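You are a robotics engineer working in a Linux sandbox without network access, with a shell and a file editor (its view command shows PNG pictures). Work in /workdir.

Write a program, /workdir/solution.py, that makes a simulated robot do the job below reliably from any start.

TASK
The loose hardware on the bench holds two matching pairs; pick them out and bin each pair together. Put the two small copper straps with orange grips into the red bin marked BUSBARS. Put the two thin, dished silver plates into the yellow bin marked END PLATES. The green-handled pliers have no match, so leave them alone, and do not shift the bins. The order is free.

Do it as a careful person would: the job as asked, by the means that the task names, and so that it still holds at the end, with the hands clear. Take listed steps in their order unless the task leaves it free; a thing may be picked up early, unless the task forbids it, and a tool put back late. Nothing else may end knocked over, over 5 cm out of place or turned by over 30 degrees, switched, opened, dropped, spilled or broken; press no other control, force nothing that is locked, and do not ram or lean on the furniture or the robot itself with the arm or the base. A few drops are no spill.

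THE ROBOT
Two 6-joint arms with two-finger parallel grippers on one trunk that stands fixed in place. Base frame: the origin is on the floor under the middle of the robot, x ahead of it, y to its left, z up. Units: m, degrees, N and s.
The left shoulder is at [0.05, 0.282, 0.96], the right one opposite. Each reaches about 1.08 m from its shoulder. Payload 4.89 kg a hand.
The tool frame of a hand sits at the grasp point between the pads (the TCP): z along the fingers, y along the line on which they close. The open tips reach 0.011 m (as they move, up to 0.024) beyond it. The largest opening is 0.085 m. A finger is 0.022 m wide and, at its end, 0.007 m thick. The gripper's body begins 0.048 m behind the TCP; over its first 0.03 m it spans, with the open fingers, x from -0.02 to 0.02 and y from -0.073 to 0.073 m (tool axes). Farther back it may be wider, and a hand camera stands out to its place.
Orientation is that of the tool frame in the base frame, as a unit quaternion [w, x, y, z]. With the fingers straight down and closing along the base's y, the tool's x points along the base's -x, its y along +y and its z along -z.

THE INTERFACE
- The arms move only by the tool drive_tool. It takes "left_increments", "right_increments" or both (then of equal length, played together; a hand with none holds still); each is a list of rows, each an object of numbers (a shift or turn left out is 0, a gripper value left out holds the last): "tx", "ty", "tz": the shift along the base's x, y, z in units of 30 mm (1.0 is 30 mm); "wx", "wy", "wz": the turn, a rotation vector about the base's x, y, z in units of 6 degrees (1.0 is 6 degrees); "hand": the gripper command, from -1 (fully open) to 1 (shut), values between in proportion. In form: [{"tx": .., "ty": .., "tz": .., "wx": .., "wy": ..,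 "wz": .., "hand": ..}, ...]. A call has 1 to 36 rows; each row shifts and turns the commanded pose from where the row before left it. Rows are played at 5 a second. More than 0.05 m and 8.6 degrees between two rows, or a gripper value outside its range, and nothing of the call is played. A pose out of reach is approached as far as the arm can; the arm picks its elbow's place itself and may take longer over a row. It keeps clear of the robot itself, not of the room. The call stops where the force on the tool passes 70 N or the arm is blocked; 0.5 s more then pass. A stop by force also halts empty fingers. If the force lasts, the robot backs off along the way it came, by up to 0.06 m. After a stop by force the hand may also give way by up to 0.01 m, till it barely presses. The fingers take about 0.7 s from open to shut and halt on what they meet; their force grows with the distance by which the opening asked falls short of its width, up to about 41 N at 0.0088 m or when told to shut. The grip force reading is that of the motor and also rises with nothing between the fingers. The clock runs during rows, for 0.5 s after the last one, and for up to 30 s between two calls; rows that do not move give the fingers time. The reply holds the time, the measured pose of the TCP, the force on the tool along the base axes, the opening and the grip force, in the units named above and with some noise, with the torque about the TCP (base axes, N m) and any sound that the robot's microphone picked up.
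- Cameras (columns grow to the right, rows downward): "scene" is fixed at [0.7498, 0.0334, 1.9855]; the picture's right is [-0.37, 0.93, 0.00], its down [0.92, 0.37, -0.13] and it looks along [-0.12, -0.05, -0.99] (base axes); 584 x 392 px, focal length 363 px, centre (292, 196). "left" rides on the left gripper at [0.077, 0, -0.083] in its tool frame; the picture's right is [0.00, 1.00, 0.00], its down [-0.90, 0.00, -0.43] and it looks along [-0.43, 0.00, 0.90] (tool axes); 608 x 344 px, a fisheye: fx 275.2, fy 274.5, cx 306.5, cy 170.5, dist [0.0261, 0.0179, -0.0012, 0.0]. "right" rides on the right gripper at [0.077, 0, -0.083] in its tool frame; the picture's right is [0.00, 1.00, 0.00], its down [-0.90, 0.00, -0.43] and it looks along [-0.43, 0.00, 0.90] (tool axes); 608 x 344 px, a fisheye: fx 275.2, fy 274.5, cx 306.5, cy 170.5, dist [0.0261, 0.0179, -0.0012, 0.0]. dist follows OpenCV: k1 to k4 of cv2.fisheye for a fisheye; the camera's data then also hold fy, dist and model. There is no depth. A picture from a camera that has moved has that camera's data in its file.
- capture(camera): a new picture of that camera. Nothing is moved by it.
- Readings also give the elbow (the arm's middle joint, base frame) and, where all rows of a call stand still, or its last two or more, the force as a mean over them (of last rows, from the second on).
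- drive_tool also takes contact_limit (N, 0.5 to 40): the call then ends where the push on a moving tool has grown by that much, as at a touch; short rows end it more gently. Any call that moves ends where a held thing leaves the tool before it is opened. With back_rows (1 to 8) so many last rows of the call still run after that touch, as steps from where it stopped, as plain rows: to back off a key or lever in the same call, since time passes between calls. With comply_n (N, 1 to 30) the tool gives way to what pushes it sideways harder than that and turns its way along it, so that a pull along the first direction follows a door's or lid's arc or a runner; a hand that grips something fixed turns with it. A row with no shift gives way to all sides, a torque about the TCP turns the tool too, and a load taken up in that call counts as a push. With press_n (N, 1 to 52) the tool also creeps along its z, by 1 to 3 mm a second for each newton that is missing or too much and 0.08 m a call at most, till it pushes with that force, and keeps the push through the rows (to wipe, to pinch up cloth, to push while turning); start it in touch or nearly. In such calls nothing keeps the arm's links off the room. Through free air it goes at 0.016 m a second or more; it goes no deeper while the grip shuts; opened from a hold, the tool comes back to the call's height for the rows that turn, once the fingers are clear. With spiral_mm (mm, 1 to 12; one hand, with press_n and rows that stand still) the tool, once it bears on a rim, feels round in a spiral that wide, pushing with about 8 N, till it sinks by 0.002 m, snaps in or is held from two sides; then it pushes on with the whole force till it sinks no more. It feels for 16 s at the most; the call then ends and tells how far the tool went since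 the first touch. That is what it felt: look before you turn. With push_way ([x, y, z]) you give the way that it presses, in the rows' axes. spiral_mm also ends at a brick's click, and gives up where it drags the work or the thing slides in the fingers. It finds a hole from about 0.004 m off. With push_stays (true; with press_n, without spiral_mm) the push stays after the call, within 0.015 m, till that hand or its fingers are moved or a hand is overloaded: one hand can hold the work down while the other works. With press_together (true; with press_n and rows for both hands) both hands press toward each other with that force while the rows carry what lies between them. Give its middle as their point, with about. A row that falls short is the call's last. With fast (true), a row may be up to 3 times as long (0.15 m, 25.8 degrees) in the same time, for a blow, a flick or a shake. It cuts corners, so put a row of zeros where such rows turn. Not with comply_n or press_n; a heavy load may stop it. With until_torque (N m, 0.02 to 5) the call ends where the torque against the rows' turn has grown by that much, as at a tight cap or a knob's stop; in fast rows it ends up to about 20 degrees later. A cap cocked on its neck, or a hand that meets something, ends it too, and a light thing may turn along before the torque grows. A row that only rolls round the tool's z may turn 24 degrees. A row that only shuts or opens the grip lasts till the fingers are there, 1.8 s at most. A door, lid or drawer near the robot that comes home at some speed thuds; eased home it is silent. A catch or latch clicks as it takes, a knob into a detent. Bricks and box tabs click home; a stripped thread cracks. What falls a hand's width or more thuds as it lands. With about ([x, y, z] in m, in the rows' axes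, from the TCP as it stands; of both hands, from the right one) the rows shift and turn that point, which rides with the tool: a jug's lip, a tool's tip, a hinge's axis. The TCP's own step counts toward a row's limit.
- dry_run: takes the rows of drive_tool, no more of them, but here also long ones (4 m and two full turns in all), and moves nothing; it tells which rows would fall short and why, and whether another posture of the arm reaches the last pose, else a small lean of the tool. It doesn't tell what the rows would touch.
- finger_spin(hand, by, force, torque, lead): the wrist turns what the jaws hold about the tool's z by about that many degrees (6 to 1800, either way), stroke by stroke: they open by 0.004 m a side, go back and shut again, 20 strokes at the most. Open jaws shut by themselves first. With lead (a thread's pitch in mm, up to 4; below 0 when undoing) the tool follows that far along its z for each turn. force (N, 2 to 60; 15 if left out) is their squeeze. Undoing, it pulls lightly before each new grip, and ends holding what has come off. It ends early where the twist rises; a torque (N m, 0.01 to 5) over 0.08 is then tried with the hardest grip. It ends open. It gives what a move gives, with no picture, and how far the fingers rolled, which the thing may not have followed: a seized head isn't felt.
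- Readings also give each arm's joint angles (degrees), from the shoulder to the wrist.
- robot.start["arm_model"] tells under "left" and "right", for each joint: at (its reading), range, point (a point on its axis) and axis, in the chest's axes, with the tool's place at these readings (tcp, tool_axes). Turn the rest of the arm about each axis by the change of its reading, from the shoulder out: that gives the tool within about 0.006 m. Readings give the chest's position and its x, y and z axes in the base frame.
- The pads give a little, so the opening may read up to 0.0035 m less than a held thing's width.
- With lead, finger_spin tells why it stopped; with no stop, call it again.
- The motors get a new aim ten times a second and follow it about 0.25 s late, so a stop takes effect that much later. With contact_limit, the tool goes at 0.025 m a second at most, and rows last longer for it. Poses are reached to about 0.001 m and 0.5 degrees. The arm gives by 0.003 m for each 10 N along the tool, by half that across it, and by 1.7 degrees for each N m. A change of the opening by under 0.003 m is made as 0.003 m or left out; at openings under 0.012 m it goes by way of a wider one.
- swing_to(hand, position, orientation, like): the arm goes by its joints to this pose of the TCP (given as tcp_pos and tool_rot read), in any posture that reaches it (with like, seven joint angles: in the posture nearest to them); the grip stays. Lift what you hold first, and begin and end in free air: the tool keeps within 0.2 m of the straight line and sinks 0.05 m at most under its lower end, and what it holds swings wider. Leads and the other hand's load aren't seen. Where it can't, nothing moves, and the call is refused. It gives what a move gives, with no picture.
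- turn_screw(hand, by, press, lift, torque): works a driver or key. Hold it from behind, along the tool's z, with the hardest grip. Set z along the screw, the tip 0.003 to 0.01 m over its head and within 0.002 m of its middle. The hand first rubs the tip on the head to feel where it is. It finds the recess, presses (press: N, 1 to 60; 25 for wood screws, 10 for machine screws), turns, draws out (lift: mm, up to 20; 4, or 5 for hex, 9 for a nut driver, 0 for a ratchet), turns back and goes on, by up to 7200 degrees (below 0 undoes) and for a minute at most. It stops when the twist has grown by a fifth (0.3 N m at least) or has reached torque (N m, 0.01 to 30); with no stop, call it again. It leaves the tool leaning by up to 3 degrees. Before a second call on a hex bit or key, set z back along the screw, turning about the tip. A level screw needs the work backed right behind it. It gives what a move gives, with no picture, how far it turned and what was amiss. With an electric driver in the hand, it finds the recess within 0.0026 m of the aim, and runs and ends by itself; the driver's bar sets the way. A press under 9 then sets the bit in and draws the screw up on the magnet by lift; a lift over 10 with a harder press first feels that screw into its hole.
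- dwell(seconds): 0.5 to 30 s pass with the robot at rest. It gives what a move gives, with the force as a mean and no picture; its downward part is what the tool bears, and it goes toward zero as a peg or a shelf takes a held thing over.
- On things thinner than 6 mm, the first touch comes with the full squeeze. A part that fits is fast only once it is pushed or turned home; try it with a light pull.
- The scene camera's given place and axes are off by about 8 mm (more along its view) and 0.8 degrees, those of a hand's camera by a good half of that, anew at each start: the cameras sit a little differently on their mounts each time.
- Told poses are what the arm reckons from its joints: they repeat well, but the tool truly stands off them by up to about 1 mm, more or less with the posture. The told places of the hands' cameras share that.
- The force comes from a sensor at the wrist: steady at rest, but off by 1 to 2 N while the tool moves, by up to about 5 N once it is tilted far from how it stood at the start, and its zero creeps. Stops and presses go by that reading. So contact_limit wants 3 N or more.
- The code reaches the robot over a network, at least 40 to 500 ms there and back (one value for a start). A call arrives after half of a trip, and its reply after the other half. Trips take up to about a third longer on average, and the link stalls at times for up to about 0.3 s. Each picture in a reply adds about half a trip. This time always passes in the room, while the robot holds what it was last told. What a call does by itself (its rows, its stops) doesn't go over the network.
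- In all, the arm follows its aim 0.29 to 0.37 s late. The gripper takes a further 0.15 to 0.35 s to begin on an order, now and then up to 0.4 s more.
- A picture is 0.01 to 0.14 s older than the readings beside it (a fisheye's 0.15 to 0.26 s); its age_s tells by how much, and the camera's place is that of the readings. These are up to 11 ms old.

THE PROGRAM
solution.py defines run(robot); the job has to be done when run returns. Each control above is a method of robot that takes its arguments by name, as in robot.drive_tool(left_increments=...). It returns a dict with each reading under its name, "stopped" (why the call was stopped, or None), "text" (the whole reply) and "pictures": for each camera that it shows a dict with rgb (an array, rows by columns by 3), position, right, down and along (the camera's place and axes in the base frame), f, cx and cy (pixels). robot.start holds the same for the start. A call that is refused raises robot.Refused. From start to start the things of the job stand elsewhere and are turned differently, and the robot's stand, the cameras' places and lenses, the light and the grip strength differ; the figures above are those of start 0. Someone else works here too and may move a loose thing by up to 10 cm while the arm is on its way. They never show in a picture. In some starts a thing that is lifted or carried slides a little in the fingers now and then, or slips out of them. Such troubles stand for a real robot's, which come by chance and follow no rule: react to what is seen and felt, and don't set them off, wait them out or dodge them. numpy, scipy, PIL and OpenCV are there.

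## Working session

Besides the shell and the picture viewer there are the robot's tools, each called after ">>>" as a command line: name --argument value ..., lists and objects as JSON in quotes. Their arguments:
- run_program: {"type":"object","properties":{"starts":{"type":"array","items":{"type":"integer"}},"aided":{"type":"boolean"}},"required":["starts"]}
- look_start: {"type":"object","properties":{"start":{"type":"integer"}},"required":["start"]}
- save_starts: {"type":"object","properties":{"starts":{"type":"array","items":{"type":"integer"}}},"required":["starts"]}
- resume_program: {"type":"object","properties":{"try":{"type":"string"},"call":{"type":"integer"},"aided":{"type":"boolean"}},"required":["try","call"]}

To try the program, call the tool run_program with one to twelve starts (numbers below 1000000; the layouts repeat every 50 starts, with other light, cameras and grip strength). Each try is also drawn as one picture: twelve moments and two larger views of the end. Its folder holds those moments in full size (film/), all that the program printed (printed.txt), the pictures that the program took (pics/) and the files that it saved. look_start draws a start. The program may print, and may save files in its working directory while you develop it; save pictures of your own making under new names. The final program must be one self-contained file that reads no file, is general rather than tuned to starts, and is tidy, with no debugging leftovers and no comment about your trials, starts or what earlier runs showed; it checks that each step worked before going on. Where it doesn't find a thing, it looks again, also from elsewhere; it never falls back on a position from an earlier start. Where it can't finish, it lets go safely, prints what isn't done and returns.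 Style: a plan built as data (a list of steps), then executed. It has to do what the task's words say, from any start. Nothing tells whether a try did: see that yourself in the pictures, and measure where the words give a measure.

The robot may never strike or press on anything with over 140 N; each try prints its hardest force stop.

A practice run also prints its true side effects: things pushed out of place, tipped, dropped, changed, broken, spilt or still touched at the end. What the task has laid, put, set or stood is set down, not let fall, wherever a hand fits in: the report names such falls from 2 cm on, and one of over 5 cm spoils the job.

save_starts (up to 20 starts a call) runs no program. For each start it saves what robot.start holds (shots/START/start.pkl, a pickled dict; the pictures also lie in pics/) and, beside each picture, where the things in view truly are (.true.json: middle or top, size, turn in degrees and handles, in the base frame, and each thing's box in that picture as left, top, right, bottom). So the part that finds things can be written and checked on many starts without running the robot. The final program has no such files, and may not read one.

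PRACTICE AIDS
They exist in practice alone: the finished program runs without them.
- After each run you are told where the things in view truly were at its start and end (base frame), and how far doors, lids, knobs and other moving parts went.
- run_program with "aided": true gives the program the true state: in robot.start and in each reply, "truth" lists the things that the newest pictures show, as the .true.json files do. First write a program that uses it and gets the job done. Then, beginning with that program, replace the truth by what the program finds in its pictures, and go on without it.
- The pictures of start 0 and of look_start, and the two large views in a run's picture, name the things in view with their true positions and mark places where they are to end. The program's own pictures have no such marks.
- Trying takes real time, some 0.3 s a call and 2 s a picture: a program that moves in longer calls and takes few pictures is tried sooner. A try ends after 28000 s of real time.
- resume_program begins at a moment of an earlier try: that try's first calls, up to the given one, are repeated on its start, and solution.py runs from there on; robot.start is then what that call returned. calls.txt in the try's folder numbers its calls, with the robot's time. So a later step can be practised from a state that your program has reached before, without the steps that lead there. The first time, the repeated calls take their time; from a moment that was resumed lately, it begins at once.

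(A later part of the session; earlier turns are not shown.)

```bash
cd /workdir; sed -n 520,960p solution.py
```

```text
    return distinct(view, 'pliers', whole, 0.45)[:1]


def bin_faces():
    """The bin's floor and walls as quadrilaterals, with its front toward +x."""
    top, bottom = np.array([0.1175, 0.075, BIN_RIM]), np.array([0.112, 0.070, 0])
    lip = bottom + (top - bottom) * BIN_LIP / BIN_RIM

    def corners(level, *signs):
        return [level * [x, y, 1] for x, y in signs]

    walls = [corners(bottom, a, b) + corners(upper, b, a) for upper, a, b in [
        (top, (1, 1), (-1, 1)), (top, (1, -1), (-1, -1)), (top, (-1, 1), (-1, -1)), (lip, (1, 1), (1, -1))]]
    return np.array(walls + [corners(bottom, (1, 1), (-1, 1), (-1, -1), (1, -1))])


def find_bins(view, colour, wanted, known=None):
    """The bin of this colour, if enough of it is in sight, by fitting its silhouette."""
    vivid = view.saturation > 0.33
    mine = cv2.morphologyEx((view.hue_of[colour] & vivid).astype(np.uint8), cv2.MORPH_OPEN, np.ones((3, 3)))
    other = view.hue_of['red' if colour == 'yellow' else 'yellow'] & vivid
    _, labels, stats, _ = cv2.connectedComponentsWithStats(cv2.dilate(mine, np.ones((5, 5))))
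    area = stats[1:, cv2.CC_STAT_AREA] * view.pixel_size(BENCH + BIN_LIP) ** 2
    blobs = [(area[i], view.places(np.argwhere(labels == i + 1).mean(0)[::-1], BENCH + BIN_LIP))
             for i in np.flatnonzero(area > 0.012)]
    blobs = [blob for blob in blobs if wanted(blob[1])]
    if not blobs:
        return []
    seed = max(blobs, key=lambda blob: blob[0])[1]
    closed = cv2.morphologyEx(mine, cv2.MORPH_CLOSE, np.ones((int(0.015 / view.pixel_size()) | 1,) * 2))
    evidence = np.where(mine, 1, np.where(view.valid & ~other & ~binary_fill_holes(closed), -1, 0)).astype(np.float32)
    faces = bin_faces().reshape(-1, 3) + BENCH * UP

    def scorer(shrink):
        small = cv2.blur(evidence, (shrink, shrink))[::shrink, ::shrink].copy()

        def score(poses):
            frames = Pose(vectors(poses[:, 0], poses[:, 1], 0), turn('z', poses[:, 2]))
            values = []
            for corners in view.pixels(carried(frames, faces)) / shrink:
                low = np.clip(corners.min(0), 0, len(small) - 1).astype(int)
                high = np.clip(corners.max(0) + 2, low + 1, len(small)).astype(int)
                part = small[low[1]:high[1], low[0]:high[0]]
                mask = np.zeros(part.shape, np.uint8)
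                for face in np.rint((corners - low) * 16).astype(np.int32).reshape(-1, 4, 2):
                    cv2.fillConvexPoly(mask, face, 1, shift=4)
                values.append(cv2.mean(part, mask)[0] * cv2.countNonZero(mask))
            return np.array(values)
        return score

    rough = scorer(max(1, round(0.005 / view.pixel_size())))
    if known and known.doubt < 0.006:
        starts = [climb(rough, [*known.xy, known.yaw], [0.012, 0.012, 6], 2)[0]]
    else:
        starts = best_fit(rough, seed, 0.03, 0.03, 360, 15)[0] + np.array([[0, 0, 0], [0, 0, 180]])
    pose, _ = max((climb(scorer(1), start, [0.003, 0.003, 1.5], 3) for start in starts), key=lambda fit: fit[1])
    bin_ = view.thing(colour, pose)
    return [bin_] if view.share(bin_) > 0.55 else []


def find_edge(view, near=None):
    """The bench's front edge as (x, y, dx/dy, doubt): a long step up to the bright top."""
    ys = view.eye[1] + np.linspace(-0.9, 0.9, 120) * (view.eye[2] - BENCH)
    step = np.tanh((view.slope[..., 0] - np.abs(view.slope[..., 1])) / 0.03)
    light = view.rgb.mean(2)

    def points(lines, behind=0.0):
        return view.pixels(vectors(lines[:, :1] + behind + lines[:, 1:] * (ys - view.eye[1]), ys, BENCH))

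    def score(lines):
        return lookup(step, points(lines)).mean(-1)

    xs = np.arange(0.35, 0.8, view.pixel_size()) if near is None else near + np.arange(-0.025, 0.025, 0.001)
    tried = grid(xs, np.linspace(-0.06, 0.06, 13))
    gap = 4 * view.pixel_size()
    flat = np.median(np.abs(lookup(light, points(tried, gap)) - lookup(light, points(tried, gap + 0.025))), -1)
    tried = tried[flat < 0.06]
    if not len(tried):
        return None
    (x, slant), value = climb(score, tried[np.argmax(score(tried))], [0.001, 0.004], 3)
    return (x, view.eye[1], slant, view.doubt(np.array([x, view.eye[1]]))) if value > 0.15 else None


def find_joint(view, edge, near=None):
    """The joint between two bench tops as (y, doubt): a hairline that runs back from the front edge."""
    light = cv2.GaussianBlur(view.rgb.mean(2), (9, 1), 2.0)
    sides = np.roll(light, 3, 0), np.roll(light, -3, 0)
    plain = ((np.abs(sides[0] - 1) < 0.2) & (np.abs(sides[0] - sides[1]) < 0.03) & (view.saturation < 0.15)
             & (cv2.erode(view.valid.astype(np.uint8), np.ones((9, 9))) > 0))
    dip = np.where(plain, np.clip((sides[0] + sides[1]) / 2 - light, -0.04, 0.04), 0)
    xs = edge + np.linspace(0.01, LANE, 60)
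    middle, span = (view.eye[1], 0.6 * (view.eye[2] - BENCH)) if near is None else (near, 0.035)
    lines = grid(middle + np.arange(-span, span, view.pixel_size()), [-0.015, 0, 0.015])
    pixels = view.pixels(vectors(xs, lines[:, :1] + lines[:, 1:] * (xs - xs.mean()), BENCH))
    scores = lookup(dip, pixels).sum(1) / np.maximum(lookup(plain, pixels).sum(1), 30)
    y = lines[np.argmax(scores), 0]
    return (y, view.doubt(np.array([xs.mean(), y]))) if scores.max() > (0.02 if near is None else 0.015) else None


# ---------------------------------------------------------------- what is known of the bench

Solid = namedtuple('Solid', 'centre half yaw')
ROBOT_BEAM = Solid((0.0, 0.0, 0.6), (0.16, 0.56, 0.2), 0)
LINK_RADIUS = 0.055


def block(thing, along, across, height):
    """A box in a thing's own frame, given by its two ends in each direction."""
    ends = np.array([along, across, height], float)
    return Solid(thing.point(ends.mean(1)), np.abs(ends[:, 1] - ends[:, 0]) / 2, thing.yaw)


def walls(bin_):
    """A bin's walls, and around them room for whatever may stand close by, nearly as high."""
    front, back, side = SIZE[bin_.kind][0] / 2, -SIZE[bin_.kind][0] / 2, SIZE[bin_.kind][1] / 2
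    tall, apron = (-0.1, BIN_RIM), (-0.1, BIN_RIM - 0.012)
    solids = [block(bin_, (back, -BIN_LEDGE), (-side, side), tall),
              block(bin_, (BIN_FRONT, 0.2), (-side, side), (-0.1, BIN_LIP))]
    for s in (1, -1):
        solids += [block(bin_, (back, front), (s * BIN_SIDE, s * side), tall),
                   block(bin_, (BIN_FRONT, front), (s * (BIN_SIDE - 0.008), s * side), tall),
                   block(bin_, (-0.2, 0.2), (s * side, s * 0.2), apron)]
    return solids


def clearance(points, solids):
    """Smallest gap between the points (last but one axis) and the solids; negative inside."""
    x, y, z = np.ascontiguousarray(np.moveaxis(points, -1, 0), np.float32)
    gap = np.ones(x.shape[:-1])
    for centre, half, yaw in solids:
        centre, half, (c, s) = np.float32(centre), np.float32(half), np.float32(turn('z', yaw)[:2, 0])
        dx, dy = x - centre[0], y - centre[1]
        flat = np.maximum(np.abs(c * dx + s * dy) - half[0], np.abs(c * dy - s * dx) - half[1])
        gap = np.minimum(gap, np.maximum(flat, np.abs(z - centre[2]) - half[2]).min(-1))
    return gap


def consensus(sightings):
    """The sightings that are nearly as sure as the surest, without their doubts."""
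    sightings = np.array(sightings)
    return sightings[sightings[:, -1] < 3 * sightings[:, -1].min(), :-1]


class World:
    """The bench edge and the things, each as its most telling picture showed it."""

    def __init__(self):
        self.edge = (0.4, 0.0)     # x at y = 0 and dx/dy; a cautious guess until it is seen
        self.joint = None          # y of the joint between two bench tops
        self.edges, self.joints = [], []       # all sightings of these two, each ending with its doubt
        self.things = []
        self.refuted = []          # far sightings that a close look did not bear out
        self.dead_ends = []        # sides and poses that an arm found no way to
        self.has_fallen = False    # whether a strap may lie upside down or on its side

    def depth(self, points):
        """How far behind the bench's front edge the points are."""
        points = np.asarray(points)
        return points[..., 0] - self.edge[0] - self.edge[1] * points[..., 1]

    def spots(self, depth, y):
        return vectors(self.edge[0] + self.edge[1] * y + depth, y)

    def of_kind(self, *kinds):
        return [thing for thing in self.things if thing.kind in kinds]

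    def bin(self, colour):
        return next(iter(self.of_kind(colour)), None)

    def bin_at(self, xy):
        for bin_ in self.of_kind('red', 'yellow'):
            if np.all(np.abs(bin_.local([*xy, 0])[:2]) < (BIN_BACK, BIN_SIDE)):
                return bin_
        return None

    def floor_at(self, xy):
        """Height of what a strap would lie on there: the bench, a bin's floor or a plate."""
        plates = [plate for plate in self.of_kind('plate') if plate.beyond([*xy, 0]) < 0]
        return BENCH + (BIN_FLOOR if self.bin_at(xy) else 0) + len(plates) * SIZE['plate'][2]

    def is_binned(self, thing):
        bin_ = self.bin_at(thing.xy)
        return bin_ is not None and bin_.kind == BIN_FOR.get(thing.kind)

    def unsorted(self, kind):
        return [thing for thing in self.of_kind(kind) if not self.is_binned(thing)]

    def binned(self, kind):
        return [thing for thing in self.of_kind(kind) if self.is_binned(thing)]

    def missing(self):
        """Whether any thing that the task names has yet to be found."""
        return any(len(self.of_kind(kind)) < (PAIR if kind in BIN_FOR else 1) for kind in SIZE)

    def refute(self, thing):
        self.things.remove(thing)
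        self.refuted.append(thing)

    def bench(self):
        return self.zone(0, 0)

    def zone(self, depth, height):
        """Everything behind that depth and below that height."""
        return Solid((self.edge[0] + depth + 1, 0, BENCH + height - 0.5), (1, 2, 0.5),
                     -np.degrees(np.arctan(self.edge[1])))

    def solids(self, skip=None, inside=None, room=LANE):
        """All that stands on the bench. Within the bin `inside` only its walls and contents count."""
        solids = [self.zone(0.56, 0.25)] + (walls(inside) if inside else [self.zone(room, 0.15)])
        for thing in self.things:
            if thing is not skip and thing is not inside:
                length, width = np.array(SIZE[thing.kind][:2]) / 2 + min(thing.doubt, 0.01)
                solids.append(block(thing, (-length, length), (-width, width), (-0.1, SIZE[thing.kind][2])))
        return solids

    def learn_bench(self, view):
        edge = find_edge(view, self.spots(0, view.eye[1])[0] if self.edges else None)
        if edge:
            self.edges.append(edge)
            x, y, slant = consensus(self.edges).T
            self.edge = np.median(x - np.median(slant) * y), np.median(slant)
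        joint = self.edges and find_joint(view, self.edge[0], self.joint)
        if joint:
            self.joints.append(joint)
            self.joint = np.median(consensus(self.joints))

    def learn(self, view):
        """Takes in a picture; returns the things that it showed, each with how it was seen."""
        if view.upright and view.eye[2] > BENCH + 0.2:
            self.learn_bench(view)
        if not self.edges:
            return {}

        def on_bench(xy):
            return -0.02 < self.depth(xy) < 0.55 and abs(xy[1]) < 0.85

        def in_lane(xy):
            return on_bench(xy) and self.depth(xy) < LANE + 0.1 and self.bin_at(xy) is None

        seen = {}
        for colour in BIN_FOR.values():
            seen |= self.merge(view, find_bins(view, colour, on_bench, self.bin(colour)), 1.0)
        straps = find_straps(view, lambda xy: in_lane(xy) or self.bin_at(xy) is not None)
        for strap in straps:
            strap.base = self.floor_at(strap.xy)
        plates = find_plates(view, in_lane, self.spots(0, view.eye[1])[0],
                             [plate for plate in self.of_kind('plate') if in_lane(plate.xy)])
        return (seen | self.merge(view, straps, 0.14) | self.merge(view, plates, 0.14)
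                | self.merge(view, find_pliers(view, in_lane), 1.0))

    def merge(self, view, found, within):
        """Matches sightings to known things, nearest first; the rest are new."""
        found = [new for new in found if view.calibrated
                 or all(new.kind != old.kind or norm(new.xy - old.xy) > 0.05 for old in self.refuted)]
        pairs = [(norm(new.xy - old.xy), new, old) for new in found for old in self.of_kind(new.kind)
                 if new.kind != 'plate' or self.bin_at(old.xy) is None]
        seen = {}
        for distance, new, old in sorted(pairs, key=lambda pair: pair[0]):
            if distance < within and new in found and old not in seen:
                found.remove(new)
                seen[old] = new
                if new.doubt < max(0.004, old.doubt) or distance > 2.5 * (new.doubt + old.doubt):
                    old.xy, old.yaw, old.doubt, old.base = new.xy, new.yaw, new.doubt, new.base
        self.things += found
        return seen | {new: new for new in found}


# ---------------------------------------------------------------- choosing poses and paths

Viewpoint = namedtuple('Viewpoint', 'cost side pose')
Pick = namedtuple('Pick', 'cost side hover pose opening width relay')
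Place = namedtuple('Place', 'cost hover pose thing')
Slide = namedtuple('Slide', 'cost side hover pose path')
Hold = namedtuple('Hold', 'cost side skew roll perch')     # perch: where the plate goes, if not into the bin
Pinch = namedtuple('Pinch', 'cost side way_in pose way_up grip perch')
Lay = namedtuple('Lay', 'cost way across stages')

SLIDE_OPENING, PINCH_OPENING, RELEASE = 0.04, 0.045, 0.012
PLATE_KEPT = 0.030             # how far behind the edge an overhanging plate's middle stays
TURN_RATE = 190                # degrees that a plate follows the fingers for each metre it slides
RELAY_COST = 2.5               # of setting a plate down on the way to its bin
ENTRY_PITCH, STAND_PITCH, ENTRY_FOOT = 60, 52, 0.082
# While it is lowered, the plate's top end rests on the lower pad:
# the plate's slope, the hand's pitch, the opening, and how much of the pad lies under the plate.
LOWERING = np.array([(46, 54, 0.030, 0.026), (38, 58, 0.040, 0.028), (30, 62, 0.045, 0.028),
                     (23, 66, 0.050, 0.026), (17, 72, 0.055, 0.016), (12, 76, 0.060, 0.005)])


def heading(v):
    return np.degrees(np.arctan2(v[..., 1], v[..., 0]))


def other(side):
    return 'left' if side == 'right' else 'right'


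def frame_of(thing):
    """A loose thing's pose, at its middle."""
    return Pose(thing.point([0, 0, SIZE[thing.kind][2] / 2]), turn('z', thing.yaw))


def hull_of(kind):
    """Points on the edges of a loose thing, about its middle."""
    length, width, height = SIZE[kind]
    return np.vstack([outline(length, width, z, 0.012) for z in (-height / 2, height / 2)])


def backed(pose, distance):
    """The pose drawn back along the fingers."""
    return Pose(pose.p - np.asarray(distance)[..., None] * pose.R[..., 2], pose.R)


def between(a, b, count):
    """Poses on the straight way from a to b, without a itself."""
    share = np.linspace(0, 1, count + 1)[1:, None]
    swing = Rotation.from_matrix(b.R @ a.R.T).as_rotvec()
    return Pose(a.p + share * (b.p - a.p), Rotation.from_rotvec(share * swing).as_matrix() @ a.R)


def link_gap(side, joints, solids):
    """Clearance of the forearm and wrist from the solids, the robot's beam and its other, parked arm."""
    base = shoulder(other(side))
    robot = [ROBOT_BEAM, Solid(base, (0.13, 0.2, 0.1), 0),
             Solid(base + [0.11, -0.083 * SIGN[side], 0], (0.09, 0.09, 0.45), 45)]
    return clearance(pose_for(side, np.nan_to_num(joints))[1], robot + solids) - LINK_RADIUS


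def strain(side, pose):
    """A cost that grows toward the joint limits and is infinite beyond them."""
    left = slack(side, pose)
    return np.where(left > 0, ramp(left, 12, 0) ** 2, np.inf)


def effort(side, pose, now):
    """A small cost for the way from the arm's present joint angles."""
    return np.nan_to_num(np.abs(joints_for(side, pose) - now[side]).max(-1)) / 400


def shunned(world, side, pose):
    """A cost for poses like those that the arm has found no way to."""
    return sum(4 * ((norm((pose.p - end.p)[..., :2]) < 0.08) & (np.sum(pose.R * end.R, (-1, -2)) > 2.9))
               for arm, end in world.dead_ends if arm == side)


def crowding(gap, least, roomy):
    return np.where(gap > least, 2 * ramp(gap, roomy, least) ** 2, np.inf)


def cheapest(costs, *extras, bound=np.inf, batch=200):
    """Index and total of the best candidate; each dear extra(indices) is asked only where it can matter."""
    order, best = np.argsort(costs), None
    for first in range(0, len(order), batch):
        some = order[first:first + batch]
        totals = costs[some]
        if not totals[0] < bound:
            break
        for extra in extras:
            some, totals = some[totals < bound], totals[totals < bound]
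            totals = totals + (extra(some) if len(some) else 0)
        if len(some) and totals.min() < bound:
            best, bound = some[np.argmin(totals)], totals.min()
    return best, bound


def corners_of(points):
    return points[ConvexHull(points).vertices]


def best_of(options):
    return min((option for option in options if option), key=lambda option: option.cost, default=None)


def hover_over(world, side, pose, body, skip, least, rise=None):
    """The nearest pose back along the fingers, or along rise, that is clear of everything."""
    solids = world.solids(skip) + [world.bench()]
    for distance in np.arange(least, 0.3, 0.02):
        hover = backed(pose, distance) if rise is None else shifted(pose, distance * rise)
        if slack(side, hover) <= 0:
            return None
        if clearance(carried(hover, body), solids) > 0.027:
            return hover
    return None


def plan_route(world, side, start, goal, body, skip=None):
    """Ways, as closely spaced poses, that take the hand with the points `body` through free air."""
    solids = world.solids(skip) + [world.bench()]
    needed = min(0.025, *(clearance(carried(pose, body), solids) - 0.004 for pose in (start, goal)))

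    def raised(pose, height):
        inward = (shoulder(side) - pose.p) * [1, 1, 0]
        return shifted(pose, height * UP + inward * max(0.0, norm(inward) - 0.8))

    heights = sorted(itertools.product((0, 0.06, 0.12, 0.2), repeat=2), key=sum)
    stops = [[raised(pose, h) for pose, h in zip((start, goal), pair) if h] for pair in heights]
    stops += [vias[:1] + [Pose(np.array([0.55, (start.p[1] + goal.p[1]) / 2, 1.25]), DOWN)] + vias[1:]
              for vias in stops]
    for vias in stops:
        if any(slack(side, pose) <= 0 for pose in vias):
            continue
        corners = [joints_for(side, pose) for pose in [start] + vias + [goal]]
        joints = chain(corners, 1)
        poses = pose_for(side, joints)[0]
        if (clearance(carried(one(poses, np.s_[::3]), body), solids).min() > needed
                and link_gap(side, joints, solids).min() > min(0, link_gap(side, joints[0], solids) - 0.005)):
            yield poses


def carry_paths(world, first, last, rng, count=6000):
    """Random broken lines in (x, y, z, yaw, share of the tilt): along the bench, up, and over to the goal."""
    def some(low, high, shape=()):
        return rng.uniform(low, high, (count, *shape))

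    yaw = heading(first.R[:, 0])
    twist = wrap(heading(last.R[:, 0]) - yaw)
    twist = twist - 360 * np.sign(twist) * (some(0, 1) < 0.3)
    yaws = yaw + twist[:, None] * np.sort(np.clip(some(-0.6, 1.4, [3]), 0, 1))
    yaws += some(-45, 45, [1]) * (some(0, 1, [1]) < 0.6)
    tilts = np.sort(np.clip(some(-1.2, 1.3, [2]), 0, 1))
    low, high = first.p[2] + 0.18 * some(0, 1) ** 4, last.p[2] + some(-0.08, 0.03)
    y = first.p[1] + (last.p[1] - first.p[1]) * some(0, 1.3)
    foot = world.spots(some(0.08, 0.2), y)
    inward = first.p[:2] + some(0, 1, [1]) * (world.spots(some(0.1, 0.18), (4 * first.p[1] + y) / 5) - first.p[:2])
    over = foot + (last.p[:2] - foot) * np.minimum(some(0.5, 1.4, [1]), 1)
    corners = [(*first.p, yaw, 0), (*inward.T, low, yaw, 0), (*foot.T, low, yaws[:, 0], 0),
               (*foot.T, np.maximum(low, high), yaws[:, 1], tilts[:, 0]),
               (*over.T, np.maximum(high, last.p[2] - 0.04), yaws[:, 2], tilts[:, 1]), (*last.p, yaw + twist, 1)]
    return np.stack([vectors(*corner, y)[:, :-1] for corner in corners], 1)


def fall_risk(world, thing, points):
    """How badly it might end if the thing slipped at these points: by its height and by what lies below."""
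    depth, risk = world.depth(points), 0.2
    for below in world.things:
        if below is not thing and not world.is_binned(below):
            if below.kind == BIN_FOR[thing.kind]:
                astray = ramp(below.beyond(points), -0.045, 0)
            else:
                risk = risk + ramp(below.beyond(points), 0.1, 0) * (4 if below.kind in BIN_FOR.values() else 0.7)
    risk = risk + 3 * ramp(depth, 0.13, 0.03) + 1.5 * ramp(depth, 0.17, LANE + 0.05)
    return astray * risk * (points[..., 2] - BENCH)
```

```bash
cd /workdir; sed -n 960,1440p solution.py
```

```text
    return astray * risk * (points[..., 2] - BENCH)


def plan_carry(world, side, start, goal, body, thing, grip):
    """A way for a held thing that keeps it low and level until it rises to its bin; at most one."""
    first, last = compose(start, grip), compose(goal, grip)
    level, tilted = (turn('z', -heading(frame.R[:, 0])) @ frame.R for frame in (first, last))
    tilt = Rotation.from_matrix(tilted @ level.T).as_rotvec()
    corners = carry_paths(world, first, last, np.random.default_rng(0))
    steps = np.diff(corners, axis=1)
    legs = np.maximum(norm(steps[..., :3]) / 0.03, norm(steps[..., 3:] * [1, np.degrees(norm(tilt))]) / 6)
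    marks = spaced(corners, legs, 40)
    slope = np.sin(marks[..., 4] * norm(tilt))
    costs = (0.01 + fall_risk(world, thing, marks[..., :3]) * (1 + 4 * slope)).mean(-1) * legs.sum(-1)
    solids = world.solids(thing) + [world.bench()]
    needed = min(0.022, *(clearance(carried(pose, body), solids) - 0.004 for pose in (start, goal)))

    def poses(some, count):
        path = spaced(corners[some], legs[some], count)
        tilts = Rotation.from_rotvec(path[..., 4].reshape(-1, 1) * tilt).as_matrix().reshape(*path.shape[:-1], 3, 3)
        return compose(Pose(path[..., :3], turn('z', path[..., 3]) @ tilts @ level), inverted(grip))

    def reach(some):
        way = poses(some, 50)
        joints = joints_for(side, way)
        leaps = np.nan_to_num(np.abs(np.diff(joints, axis=1))).max((1, 2))
        free = link_gap(side, joints, solids).min(1) > min(0.01, link_gap(side, joints[0, 0], solids) - 0.003)
        return np.where(free & (leaps < 25), 0.3 * strain(side, way).max(1), np.inf)

    def room(some, points=corners_of(body)):
        return np.where(clearance(carried(poses(some, 50), points), solids).min(1) > needed, 0, np.inf)

    best, _ = cheapest(costs, reach, room, lambda some: room(some, body), batch=100)
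    if best is not None:
        yield poses(best, 400)


def plan_viewpoint(world, side, points, now, body, avoid=()):
    """A pose from which the hand's camera has the points in sight, as steeply and closely as may be."""
    target = (points.min(0) + points.max(0)) / 2
    yaw, lean, distance, aim = grid(np.arange(0, 360, 15), [0, 12, 24, 36],
                                    np.arange(0.2, 0.55, 0.04), [6, 13, 20]).T
    outward = heading(target - shoulder(side))
    R = turn('z', outward) @ turn('y', -lean) @ turn('z', yaw - outward) @ DOWN
    eye = target + apply(R @ turn('y', -aim), -UP) * distance[:, None]
    poses = Pose(eye - apply(R, CAMERA), R)
    rays = (points - eye[:, None]) @ R
    pitch, sideways = heading(rays[..., [2, 0]] * [1, -1]), heading(vectors(rays[..., 2], np.abs(rays[..., 1])))
    unseen = np.mean((pitch < -6) | (pitch > 31) | (sideways > 48), -1)
    height, aside = eye[:, 2] - BENCH, norm(eye[:, :2] - target[:2])
    costs = 8 * unseen + 4 * (height + 2 * aside ** 2 / height) + strain(side, poses) + effort(side, poses, now)
    costs += shunned(world, side, poses) + sum(2 * ramp(norm(eye - earlier), 0.15, 0) for earlier in avoid)
    solids = world.solids() + [world.bench()]
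    best, cost = cheapest(costs, lambda i: crowding(clearance(carried(one(poses, i), body), solids), 0.03, 0.04))
    return None if best is None else Viewpoint(cost, side, one(poses, best))


def plan_place(world, side, strap, grip, width, bin_, now, bound=np.inf):
    """Where and how to set a held strap down: in the bin or, with none, where both arms reach it."""
    if bin_:
        floor = BENCH + BIN_FLOOR
        spots = bin_.point(grid(np.linspace(-0.05, 0.05, 5), np.linspace(-0.042, 0.042, 7),
                                BIN_FLOOR + np.array([0, 0.009, 0.018, 0.028])))
        yaws = bin_.yaw + grid([0, 180], [-40, -20, 0, 20, 40]).sum(1) + 90 * (abs(grip.R[1, 0]) < 0.7)
    else:
        floor = BENCH
        spots = world.spots(*grid([0.07, 0.11, 0.15], np.linspace(-0.25, 0.25, 11)).T)
        spots, yaws = np.column_stack([spots, np.full(len(spots), floor)]), np.arange(0, 360, 30)
    leans = np.vstack([[0, 0], grid([5, 10, 16, 22, 30], np.arange(0, 360, 45))])
    spot, yaw, lean = grid(*(np.arange(len(a)) for a in (spots, yaws, leans))).astype(int).T
    tilts = turn('z', leans[:, 1]) @ turn('y', leans[:, 0]) @ turn('z', -leans[:, 1])
    hand = np.vstack([hand_points(width), finger_points(width + RELEASE), finger_points(width + RELEASE) * [1, -1, 1]])
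    body = np.vstack([hand, carried(grip, hull_of('strap'))])
    height = 0.002 - (carried(inverted(grip), body) @ tilts[:, 2].T).min(0)[lean]
    middles = Pose(spots[spot] + height[:, None] * UP, turn('z', yaws)[yaw] @ tilts[lean])
    poses = compose(middles, inverted(grip))
    drop = middles.p[:, 2] - floor - SIZE['strap'][2] / 2
    costs = np.where(drop < 0.036, 60 * drop + 300 * np.maximum(0, drop - 0.015) + leans[lean, 0] / 30, np.inf)
    if not bin_:
        costs += 3 * np.abs(spots[spot, 1] - SIGN[side] * 0.1) + crowding(
            slack(other(side), Pose(spots + 0.02 * UP, DOWN))[spot], 0, 10)
    solids, corners = world.solids(strap, bin_), corners_of(body)

    def reach(some):
        pose = one(poses, some)
        return (strain(side, pose) + strain(side, backed(pose, 0.19)) / 2
                + effort(side, pose, now) + shunned(world, side, pose))

    def fits(some):
        return np.where(clearance(carried(one(poses, some), corners), solids) > 0.005, 0, np.inf)

    def room(some):
        sweep = carried(backed(one(poses, some), np.array([0, 0.02, 0.05, 0.09])[:, None]), body)
        return crowding(clearance(sweep, solids).min(0), 0.005, 0.015)

    best, cost = cheapest(costs, reach, fits, room, bound=bound, batch=500)
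    hover = best is not None and hover_over(world, side, one(poses, best), body, strap, 0.07)
    if not hover:
        return None
    laid = Thing('strap', middles.p[best, :2], heading(middles.R[best, :, 0]), 0.006, floor)
    return Place(cost, hover, one(poses, best), laid)


def strap_grasps(world, side, strap, now):
    """Ways to pinch a strap by its grip: across, if need be with the tips over a plate, or end to end."""
    inside = world.bin_at(strap.xy)
    solids = world.solids(strap, inside, max(LANE, world.depth(strap.xy) + 0.095))
    styles = np.vstack([grid([0, 180], [0, -10, 10], [0]), grid([0, 180], [0], [0.006]), grid([90, 270], [0], [0])])
    picks = []
    for (yaw, roll, lift), lean, play in itertools.product(styles, (0, -8, 8, -16, 16, -25, 25), (0.024, 0.014)):
        across = yaw % 180 == 0
        width = SIZE['strap'][1] if across else GRIP_LENGTH
        R = turn('z', strap.yaw + yaw) @ turn('y', lean) @ turn('x', roll) @ DOWN
        hand = np.vstack([hand_points(width), hand_points(width + play)])
        height = (0.003 + lift if across else TAB_HEIGHT + 0.002) - (hand @ R[2]).min()
        rise = (height - 0.008) / -R[2, 2]
        pose = Pose(strap.point([0, 0, 0.008]) - rise * R[:, 2], R)
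        cost = (800 * lift if across else 1 + 6 * world.has_fallen) + abs(lean) / 40 + abs(roll) / 10
        cost += 0.8 * (play < 0.02) + strain(side, pose) + effort(side, pose, now) + shunned(world, side, pose)
        if np.isfinite(cost):
            sweep = carried(backed(pose, np.array([0, 0.025, 0.06, 0.1])), hand)
            cost += crowding(clearance(sweep, solids).min(), 0.002, 0.015)
            hover = np.isfinite(cost) and hover_over(world, side, pose, hand, strap, 0.1)
            if hover:
                picks.append(Pick(cost, side, hover, pose, width + play, width, False))
    return picks


def plan_pick(world, strap, now):
    """The best grasp from which the strap gets into its bin; else one that brings it to the other arm."""
    grasps = sorted((pick for side in SIGN for pick in strap_grasps(world, side, strap, now)),
                    key=lambda pick: pick.cost)
    best, bound, tried = None, np.inf, set()
    for pick in grasps:
        style = pick.side, pick.width, *pick.pose.R[2].round(3)
        if pick.cost + 0.3 < bound and style not in tried:
            tried.add(style)
            grip = compose(inverted(pick.pose), frame_of(strap))
            place = plan_place(world, pick.side, strap, grip, pick.width, world.bin(BIN_FOR['strap']),
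                               {pick.side: joints_for(pick.side, pick.pose)}, bound - pick.cost)
            if place:
                best, bound = pick._replace(cost=pick.cost + place.cost), pick.cost + place.cost
    return best or best_of(pick._replace(relay=True) for pick in grasps)


def plate_grip(skew, roll, bite):
    """The plate's pose in a hand that pinches its end: skewed in its plane, `bite` deep."""
    R = turn('z', skew) @ turn('y', 90) @ turn('z', roll)
    tool = Pose([-SIZE['plate'][0] / 2, 0, 0] + np.asarray(bite - tip_reach(0.006))[..., None] * R[..., 2], R)
    return inverted(tool)


def foot_frame(bin_, way, across, along, floor):
    """Frame at a standing plate's foot, facing the end wall; way is 1 for the front, -1 for the back."""
    return Pose(bin_.point([way * along, across, floor]), turn('z', bin_.yaw + 90 - 90 * way))


def standing(foot, pitch, grip):
    """The hand's pose when the plate in it stands on this foot at this pitch."""
    length, _, height = SIZE['plate']
    R = foot.R @ turn('y', pitch)
    return compose(Pose(foot.p - apply(R, [length / 2, 0, -height / 2]), R), inverted(grip))


def propping(foot, grip, slope, pitch, opening, under, lean):
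    """The open hand's pose when the plate's top end rests on its lower pad."""
    length, tool = SIZE['plate'][0], inverted(grip)
    aside = tool.p[1] - tool.R[1, 2] / tool.R[0, 2] * (tool.p[0] + length / 2)
    R = turn('z', lean) @ tool.R
    top = Pose(foot.p + apply(foot.R @ turn('y', slope), [-length, 0, 0]), foot.R @ turn('y', pitch))
    return compose(top, Pose([0, aside, opening / 2] + (under - tip_reach(opening)) * R[:, 2], R))


def wall_distance(way):
    return BIN_FRONT if way > 0 else BIN_BACK


def floor_under(world, point):
    """Height of the bin's floor at a point, with the plates that already lie there."""
    length, width, height = SIZE['plate']
    return BIN_FLOOR + height * sum(np.all(np.abs(plate.local(point)[:2]) < (length / 2, width / 2 + 0.03))
                                    for plate in world.binned('plate'))


def entry_poses(world, bin_, lay, grip):
    """The hand's poses with the plate's foot over the rim and on the floor, clear of the end wall."""
    floor = floor_under(world, bin_.point([lay.way * ENTRY_FOOT, lay.across, 0]))
    return [standing(foot_frame(bin_, lay.way, lay.across, ENTRY_FOOT, z), ENTRY_PITCH, grip)
            for z in (0.18, floor)]


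def plan_lay(world, side, plate, grip):
    """How to stand a held plate against an end wall of its bin and lower it as far as the hand fits."""
    bin_ = world.bin(BIN_FOR['plate'])
    solids = world.solids(plate, bin_)
    shut, options = hand_points(0.006), []
    for way, across in itertools.product((1, -1), (0, -0.008, 0.008)):
        lay = Lay(0, way, across, [])
        above, entered = entry_poses(world, bin_, lay, grip)
        foot = foot_frame(bin_, way, across, wall_distance(way) - 0.003, BIN_FLOOR)
        gripped = [above, *(shifted(entered, z * UP) for z in (0, 0.03, 0.06)), standing(foot, STAND_PITCH, grip)]
        gripped = Pose(*map(np.array, zip(*gripped)))
        cost = abs(across) * 40 + strain(side, gripped).max()
        if not np.isfinite(cost):
            continue
        cost += crowding(clearance(carried(gripped, shut), solids).min(), 0.004, 0.012)
        for spread, lean in itertools.product((0, 1, 2), (0, -10, 10)):
            stages, tight = [], 0
            for i, stage in enumerate(LOWERING):
                stage = np.append(stage, 0) + np.array([0, 3 * spread, 0.011 * spread, 0, lean]) * min(1, i / 3)
                pose = propping(foot, grip, *stage)
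                leaving = Pose(*map(np.array, zip(pose, *way_out(pose))))
                gap = clearance(carried(leaving, hand_points(stage[2])), solids).min()
                if gap < 0.005 or slack(side, leaving).min() <= 0:
                    break
                stages.append(stage)
                tight = max(tight, 0.3 * crowding(gap, 0.005, 0.012) + 0.5 * strain(side, leaving).max())
                total = cost + tight + 0.02 * abs(lean) + 0.15 * spread + (stage[0] / 20) ** 2
                options.append(Lay(total, way, across, list(stages)))
    return best_of(option for option in options if np.isfinite(option.cost))


def way_out(pose):
    """Poses by which the hand slips out from under a lowered plate and leaves the bin."""
    clear = backed(pose, 0.035)
    return [clear] + [Pose(np.array([*clear.p[:2], BENCH + z]), pose.R) for z in (0.16, 0.22)]


def pinch_costs(world, side, middles, skew, roll):
    """Costs, poses, starting shifts and bites for pinching plates that lie at these poses."""
    bites = np.array([0.031, 0.027, 0.023, 0.019])[:, None]
    poses = compose(middles, inverted(plate_grip(np.full(bites.shape, skew), roll, bites)))
    poses = Pose(poses.p, np.broadcast_to(poses.R, poses.p.shape + (3,)))
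    hand = np.vstack([hand_points(0.006), hand_points(PINCH_OPENING)])
    costs = 40 * (0.031 - bites) + crowding(clearance(carried(poses, hand), [world.bench()]), 0.005, 0.012)
    costs = costs + strain(side, poses) + crowding(link_gap(side, joints_for(side, poses), [world.bench()]), 0, 0.02)
    best = np.argmin(costs, 0), np.arange(len(middles.p))
    poses, costs, bites = one(poses, best), costs[best], bites[best[0], 0]
    along_edge = np.array([world.edge[1], 1, 0])
    starts = np.stack(np.broadcast_arrays(-(bites[:, None] + 0.018) * poses.R[..., 2],
                                          0.09 * along_edge, -0.09 * along_edge))
    begun = Pose(poses.p + starts, np.broadcast_to(poses.R, starts.shape + (3,)))
    extra = [[0], [0.3], [0.3]] + 0.5 * strain(side, begun) + 0.5 * strain(side, shifted(begun, 0.12 * UP))
    extra += crowding(link_gap(side, joints_for(side, begun), [world.bench()]), 0, 0.01) + shunned(world, side, begun)
    best = np.argmin(extra, 0), np.arange(len(middles.p))
    return costs + extra[best], poses, starts[best], bites


def pinch_at(world, plate, middle, hold):
    """How to pinch the plate, or let go of it, where it overhangs at this pose; None if that cannot be."""
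    side, bench = hold.side, [world.bench()]
    costs, poses, starts, bites = pinch_costs(world, side, one(middle, np.newaxis), hold.skew, hold.roll)
    pose, grip, solids = one(poses, 0), plate_grip(hold.skew, hold.roll, bites[0]), world.solids(plate)
    start = shifted(pose, starts[0])
    sweep = carried(between(start, pose, 4), hand_points(PINCH_OPENING))
    if np.isinf(costs[0]) or clearance(sweep, solids).min() < 0.005:
        return None
    loose = shifted(pose, 0.012 * UP)
    for inward, rise in [(0.06, 0.045), (0.03, 0.045), (0.04, 0.09), (0, 0.045), (0, 0.12)]:
        lifted = shifted(pose, [inward, 0, rise])
        way = between(loose, lifted, 6)
        if (slack(side, way).min() > 0 and link_gap(side, joints_for(side, way), bench).min() > inward / 4
                and clearance(carried(way, hand_points(0.006)), bench).min() > 0.006 + inward / 10
                and clearance(carried(way, carried(grip, hull_of('plate'))), solids).min() > 0.008 + inward / 4):
            above, lookout = shifted(start, 0.12 * UP), shifted(pose, 0.12 * UP)
            sideways = abs(starts[0, 1]) > 0.08 and slack(side, lookout) > 0
            way_in = [lookout if sideways else above, above, start]
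            return Pinch(hold.cost + costs[0], side, way_in, pose, [loose, lifted], grip, hold.perch)
    return None


def plan_pinch(world, plate, holds):
    middle = frame_of(Thing('plate', plate.xy, wrap(plate.yaw, 180)))
    pinches = filter(None, (pinch_at(world, plate, middle, hold) for hold in holds))
    return next((pinch for pinch in sorted(pinches, key=lambda pinch: pinch.cost)
                 if pinch.perch or plan_lay(world, pinch.side, plate, pinch.grip)), None)


def edge_spots(world):
    """Poses of a plate that overhangs, all along the edge."""
    ys, yaws = grid(np.arange(-0.54, 0.481, 0.03), np.arange(-30, 31, 5)).T
    return Pose(np.column_stack([world.spots(PLATE_KEPT, ys), np.full(len(ys), BENCH + 0.003)]), turn('z', yaws))


def spot_costs(world, plate, spots, holds):
    """For each spot, the cost of taking the plate from there by the best of these holds."""
    costs = np.min([hold.cost + pinch_costs(world, hold.side, spots, hold.skew, hold.roll)[0] for hold in holds], 0)
    gap = clearance(carried(spots, outline(*SIZE['plate'][:2], 0, 0.012)), world.solids(plate))
    ys, bin_y = spots.p[:, 1], world.bin(BIN_FOR['plate']).xy[1]
    return costs + crowding(gap, 0.008, 0.02) + np.abs(ys - bin_y) + 2 * ramp(np.abs(ys), 0.25, 0.55)


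def crosses_joint(world, ys, yaws):
    """Whether a plate on each path slides onto another bench top, on whose rim it would catch."""
    if world.joint is None:
        return np.zeros(ys.shape[:-1], bool)
    (length, width, _), angle = SIZE['plate'], np.radians(yaws)
    extent = (length * np.abs(np.sin(angle)) + width * np.abs(np.cos(angle))) / 2
    beyond = np.stack([extent + ys - world.joint, extent - ys + world.joint])
    least, margin = np.minimum.accumulate(beyond, -1), 0.009
    return np.any((least < margin) & (beyond > -margin) & (beyond > least + 0.002), (0, -1))


def plan_holds(world, plate):
    """Ways to hold the plate: those that get it into its bin, and those that carry it along the edge for them."""
    holds, spots = [], edge_spots(world)
    for side, skew, roll in itertools.product(SIGN, (0, -10, 10, -20, 20, -30, 30), (90, -90)):
        lay = plan_lay(world, side, plate, plate_grip(skew, roll, 0.028))
        if lay:
            holds.append(Hold(lay.cost + abs(skew) / 20, side, skew, roll, None))
    holds = sorted(holds, key=lambda hold: hold.cost)[:10]
    if not holds:
        return []
    direct, ys, yaws = spot_costs(world, plate, spots, holds), spots.p[:, 1], heading(spots.R[..., 0])
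    good = np.argsort(direct)[:80]
    shift, twist = ys[good] - ys[:, None], yaws[good] - yaws[:, None]
    onward = direct[good] + 0.5 * (np.abs(shift) + np.abs(twist) > 0) + 3 * np.abs(shift) + np.abs(twist) / 50
    onward[crosses_joint(world, vectors(ys[:, None] - 0.012 * np.sign(shift), ys[good]),
                         vectors(yaws[:, None], yaws[good]))] = np.inf
    for side, skew, roll in itertools.product(SIGN, (0, -15, 15, -30, 30), (90, -90)):
        hold = Hold(abs(skew) / 20, side, skew, roll, None)
        costs = spot_costs(world, plate, spots, [hold]) + onward.min(1)
        costs[norm(spots.p[:, :2] - plate.xy) < 0.07] = np.inf
        best = np.argmin(costs)
        perch = np.isfinite(costs[best]) and pinch_at(world, plate, one(spots, best), hold)
        if perch:
            holds.append(hold._replace(cost=costs[best] + RELAY_COST, perch=perch))
    return holds


def slide_paths(world, plate, goals, rng, count=20000, points=40):
    """Random broken lines from the plate to the goals (y, yaw), turning it no faster than it follows."""
    goal = rng.integers(len(goals), size=count)
    end = world.spots(PLATE_KEPT, goals[goal, 0])
    twist = wrap(goals[goal, 1] - plate.yaw, 180)
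    bends = rng.integers(4, size=count)
    spread = rng.uniform(0.03, 0.2, count)
    corners = [np.broadcast_to(plate.xy, end.shape)]
    for i in range(3):
        y = plate.xy[1] + (end[:, 1] - plate.xy[1]) * rng.random(count) + spread * rng.uniform(-1, 1, count)
        via = world.spots(rng.uniform(PLATE_KEPT + 0.008, 0.18, count), y)
        corners.append(np.where((i < bends)[:, None], via, corners[-1]))
    corners = np.stack(corners + [end], 1)
    legs = norm(np.diff(corners, axis=1))
    length = legs.sum(1)
    gone = np.linspace(0, 1, points) * length[:, None]
    needed = np.abs(twist) / TURN_RATE
    span = needed + (length - needed) * rng.random(count)
    begin = (length - span) * rng.random(count)
    turned = twist[:, None] * np.clip((gone - begin[:, None]) / (span[:, None] + 1e-9), 0, 1)
    costs = np.where(length >= needed, 2.5 * length + 0.15 * bends + 0.4 * needed / (span + 1e-9), np.inf)
    return goal, costs, spaced(corners, legs, points), plate.yaw + turned


def plan_slide(world, plate, holds, now):
    """A way to slide a plate, under two fingertips, to where it overhangs and can be pinched."""
    spots = edge_spots(world)
    goals = vectors(spots.p[:, 1], heading(spots.R[..., 0]))
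    worth = spot_costs(world, plate, spots, holds)
    worth[crosses_joint(world, vectors(plate.xy[1], goals[:, 0] + 0.03 * np.sign(plate.xy[1] - goals[:, 0])),
                        np.full((len(goals), 2), plate.yaw)) & (np.abs(goals[:, 0] - plate.xy[1]) > 0.12)] = np.inf
    good = np.flatnonzero(worth < worth.min() + 8)
    if not len(good):
        return None
    goal, costs, xy, yaw = slide_paths(world, plate, goals[good], np.random.default_rng(0))
    step = norm(xy[:, 1] - xy[:, 0])
    gone = step[:, None] * np.arange(xy.shape[1])
    costs += worth[good][goal] + 5 * step * ramp(world.depth(xy), 0.07, PLATE_KEPT).sum(1)
    costs[crosses_joint(world, xy[..., 1], yaw)] = np.inf
    solids = world.solids(plate, room=max(LANE, world.depth(plate.xy) + 0.095))
    footprint = outline(*SIZE['plate'][:2], 0, 0.012)
    hand, slides = hand_points(SLIDE_OPENING), []
    for side, flip in itertools.product(SIGN, (90, -90)):
        fingers = Pose((0.003 + tip_reach(SLIDE_OPENING)) * UP, turn('z', flip) @ DOWN)
        pose = compose(frame_of(plate), fingers)
        hover = slack(side, pose) > 0 and hover_over(world, side, pose, hand, plate, 0.12)
        if not hover or clearance(carried(backed(pose, np.array([0, 0.03])), hand), solids).min() < 0.002:
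            continue
        body = np.vstack([footprint, carried(fingers, hand[np.abs(hand[:, 0]) > 0.045])])

        def frames(some):
            return Pose(vectors(xy[some, :, 0], xy[some, :, 1], BENCH + 0.003), turn('z', yaw[some]))

        def reach(some):
            poses = compose(frames(some), fingers)
            leaps = np.nan_to_num(np.abs(np.diff(joints_for(side, poses), axis=1))).max((1, 2))
            return np.where(leaps < 60, strain(side, poses).max(1), np.inf)

        def room(some):
            gap = clearance(carried(frames(some), body), solids)
            eased = gap + np.maximum(0, 0.02 - gap[:, :1] - 0.2 * gone[some])
            return crowding(np.where(gap < np.minimum(gap[:, :1], 0.004) - 0.002, 0, eased).min(1), 0.006, 0.02)

        best, cost = cheapest(costs, reach, room, bound=min([np.inf] + [slide.cost for slide in slides]))
        if best is not None:
            path = compose(frames(best), fingers)
            slides.append(Slide(cost + effort(side, pose, now) + shunned(world, side, pose), side, hover, pose, path))
    return best_of(slides)


def plan_fetch(world, plate, now, patience=1.0):
    """The next thing to do with a plate: a Pinch, unless a Slide is better by more than `patience`."""
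    holds = plan_holds(world, plate)
    pinch = plan_pinch(world, plate, holds)
    if not holds or pinch and pinch.cost < holds[0].cost + patience:
        return pinch
    slide = plan_slide(world, plate, holds, now)
    return pinch if pinch and (not slide or pinch.cost < slide.cost + patience) else slide


# ---------------------------------------------------------------- driving an arm

ROW_KEYS = ('tx', 'ty', 'tz', 'wx', 'wy', 'wz')
ROW_SHIFT, ROW_TURN, MOST_ROWS = 0.03, 6, 36
FELL_SHORT, LOST_TOUCH = 'fell short', 'left the tool'
Load = namedtuple('Load', 'thing grip width source')     # grip: its pose in the hand; source: how it was taken


def hand_command(opening):
    return max(-1.0, float(1 - 2 * opening / OPEN))


def gap_between(a, b):
    """Distance and angle between two poses."""
    cosine = (np.sum(a.R * b.R, axis=(-1, -2)) - 1) / 2
    return norm(a.p - b.p), np.degrees(np.arccos(np.clip(cosine, -1, 1)))


def is_near(a, b, distance, angle):
    return all(np.less(gap_between(a, b), (distance, angle)))


def thinned(poses, step, angle):
    """Evenly spaced poses of a closely spaced way, at most a step and an angle apart, without its first."""
    shifts, turns = gap_between(one(poses, np.s_[1:]), one(poses, np.s_[:-1]))
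    gone = np.append(0, np.cumsum(np.maximum(shifts / step, turns / angle)))
    marks = np.linspace(0, gone[-1], int(gone[-1]) + 2)[1:]
    return one(poses, np.minimum(np.searchsorted(gone, marks - 1e-9), len(gone) - 1))


class Arm:
    """One arm: its readings, what it holds, its way back to free air, and moves that check themselves."""

    def __init__(self, robot, side):
        self.robot, self.side = robot, side
        self.load = None
        self.way_back = []
        self.mount, self.mount_score = np.zeros(4), 0
        self.read(robot.start)
        self.aim = self.pose
        self.calibrate(robot.start['pictures'][side])

    def read(self, reply):
        rotation = Rotation.from_quat(np.roll(reply[f'{self.side}_tool_rot'], -1))
        self.pose = Pose(np.array(reply[f'{self.side}_tcp_pos']), rotation.as_matrix())
        self.joints = np.delete(reply[f'{self.side}_joint angles'], 2)
        self.opening = reply[f'{self.side}_gripper_width']
        return reply['stopped']

    def rows_to(self, poses):
        p, R = np.vstack([self.aim.p, poses.p]), np.concatenate([[self.aim.R], poses.R])
        turns = Rotation.from_matrix(R[1:] @ transposed(R[:-1])).as_rotvec(degrees=True)
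        return [dict(zip(ROW_KEYS, map(float, row)))
                for row in np.hstack([np.diff(p, axis=0) / ROW_SHIFT, turns / ROW_TURN])]

    def play(self, rows, **options):
        try:
            return self.read(self.robot.drive_tool(**{f'{self.side}_increments': rows}, **options))
        except self.robot.Refused as refusal:
            raise Setback(f'the {self.side} arm refused a move ({refusal})')

    def can_follow(self, poses):
        some = np.unique(np.linspace(0, len(poses.p) - 1, MOST_ROWS).astype(int))
        try:
            reply = self.robot.dry_run(**{f'{self.side}_increments': self.rows_to(one(poses, some))})
        except self.robot.Refused:
            return False
        return 'fall short' not in reply['text']

    def follow(self, poses, opening=None, **options):
        """Drives through the poses and returns why it stopped early, if it did."""
```

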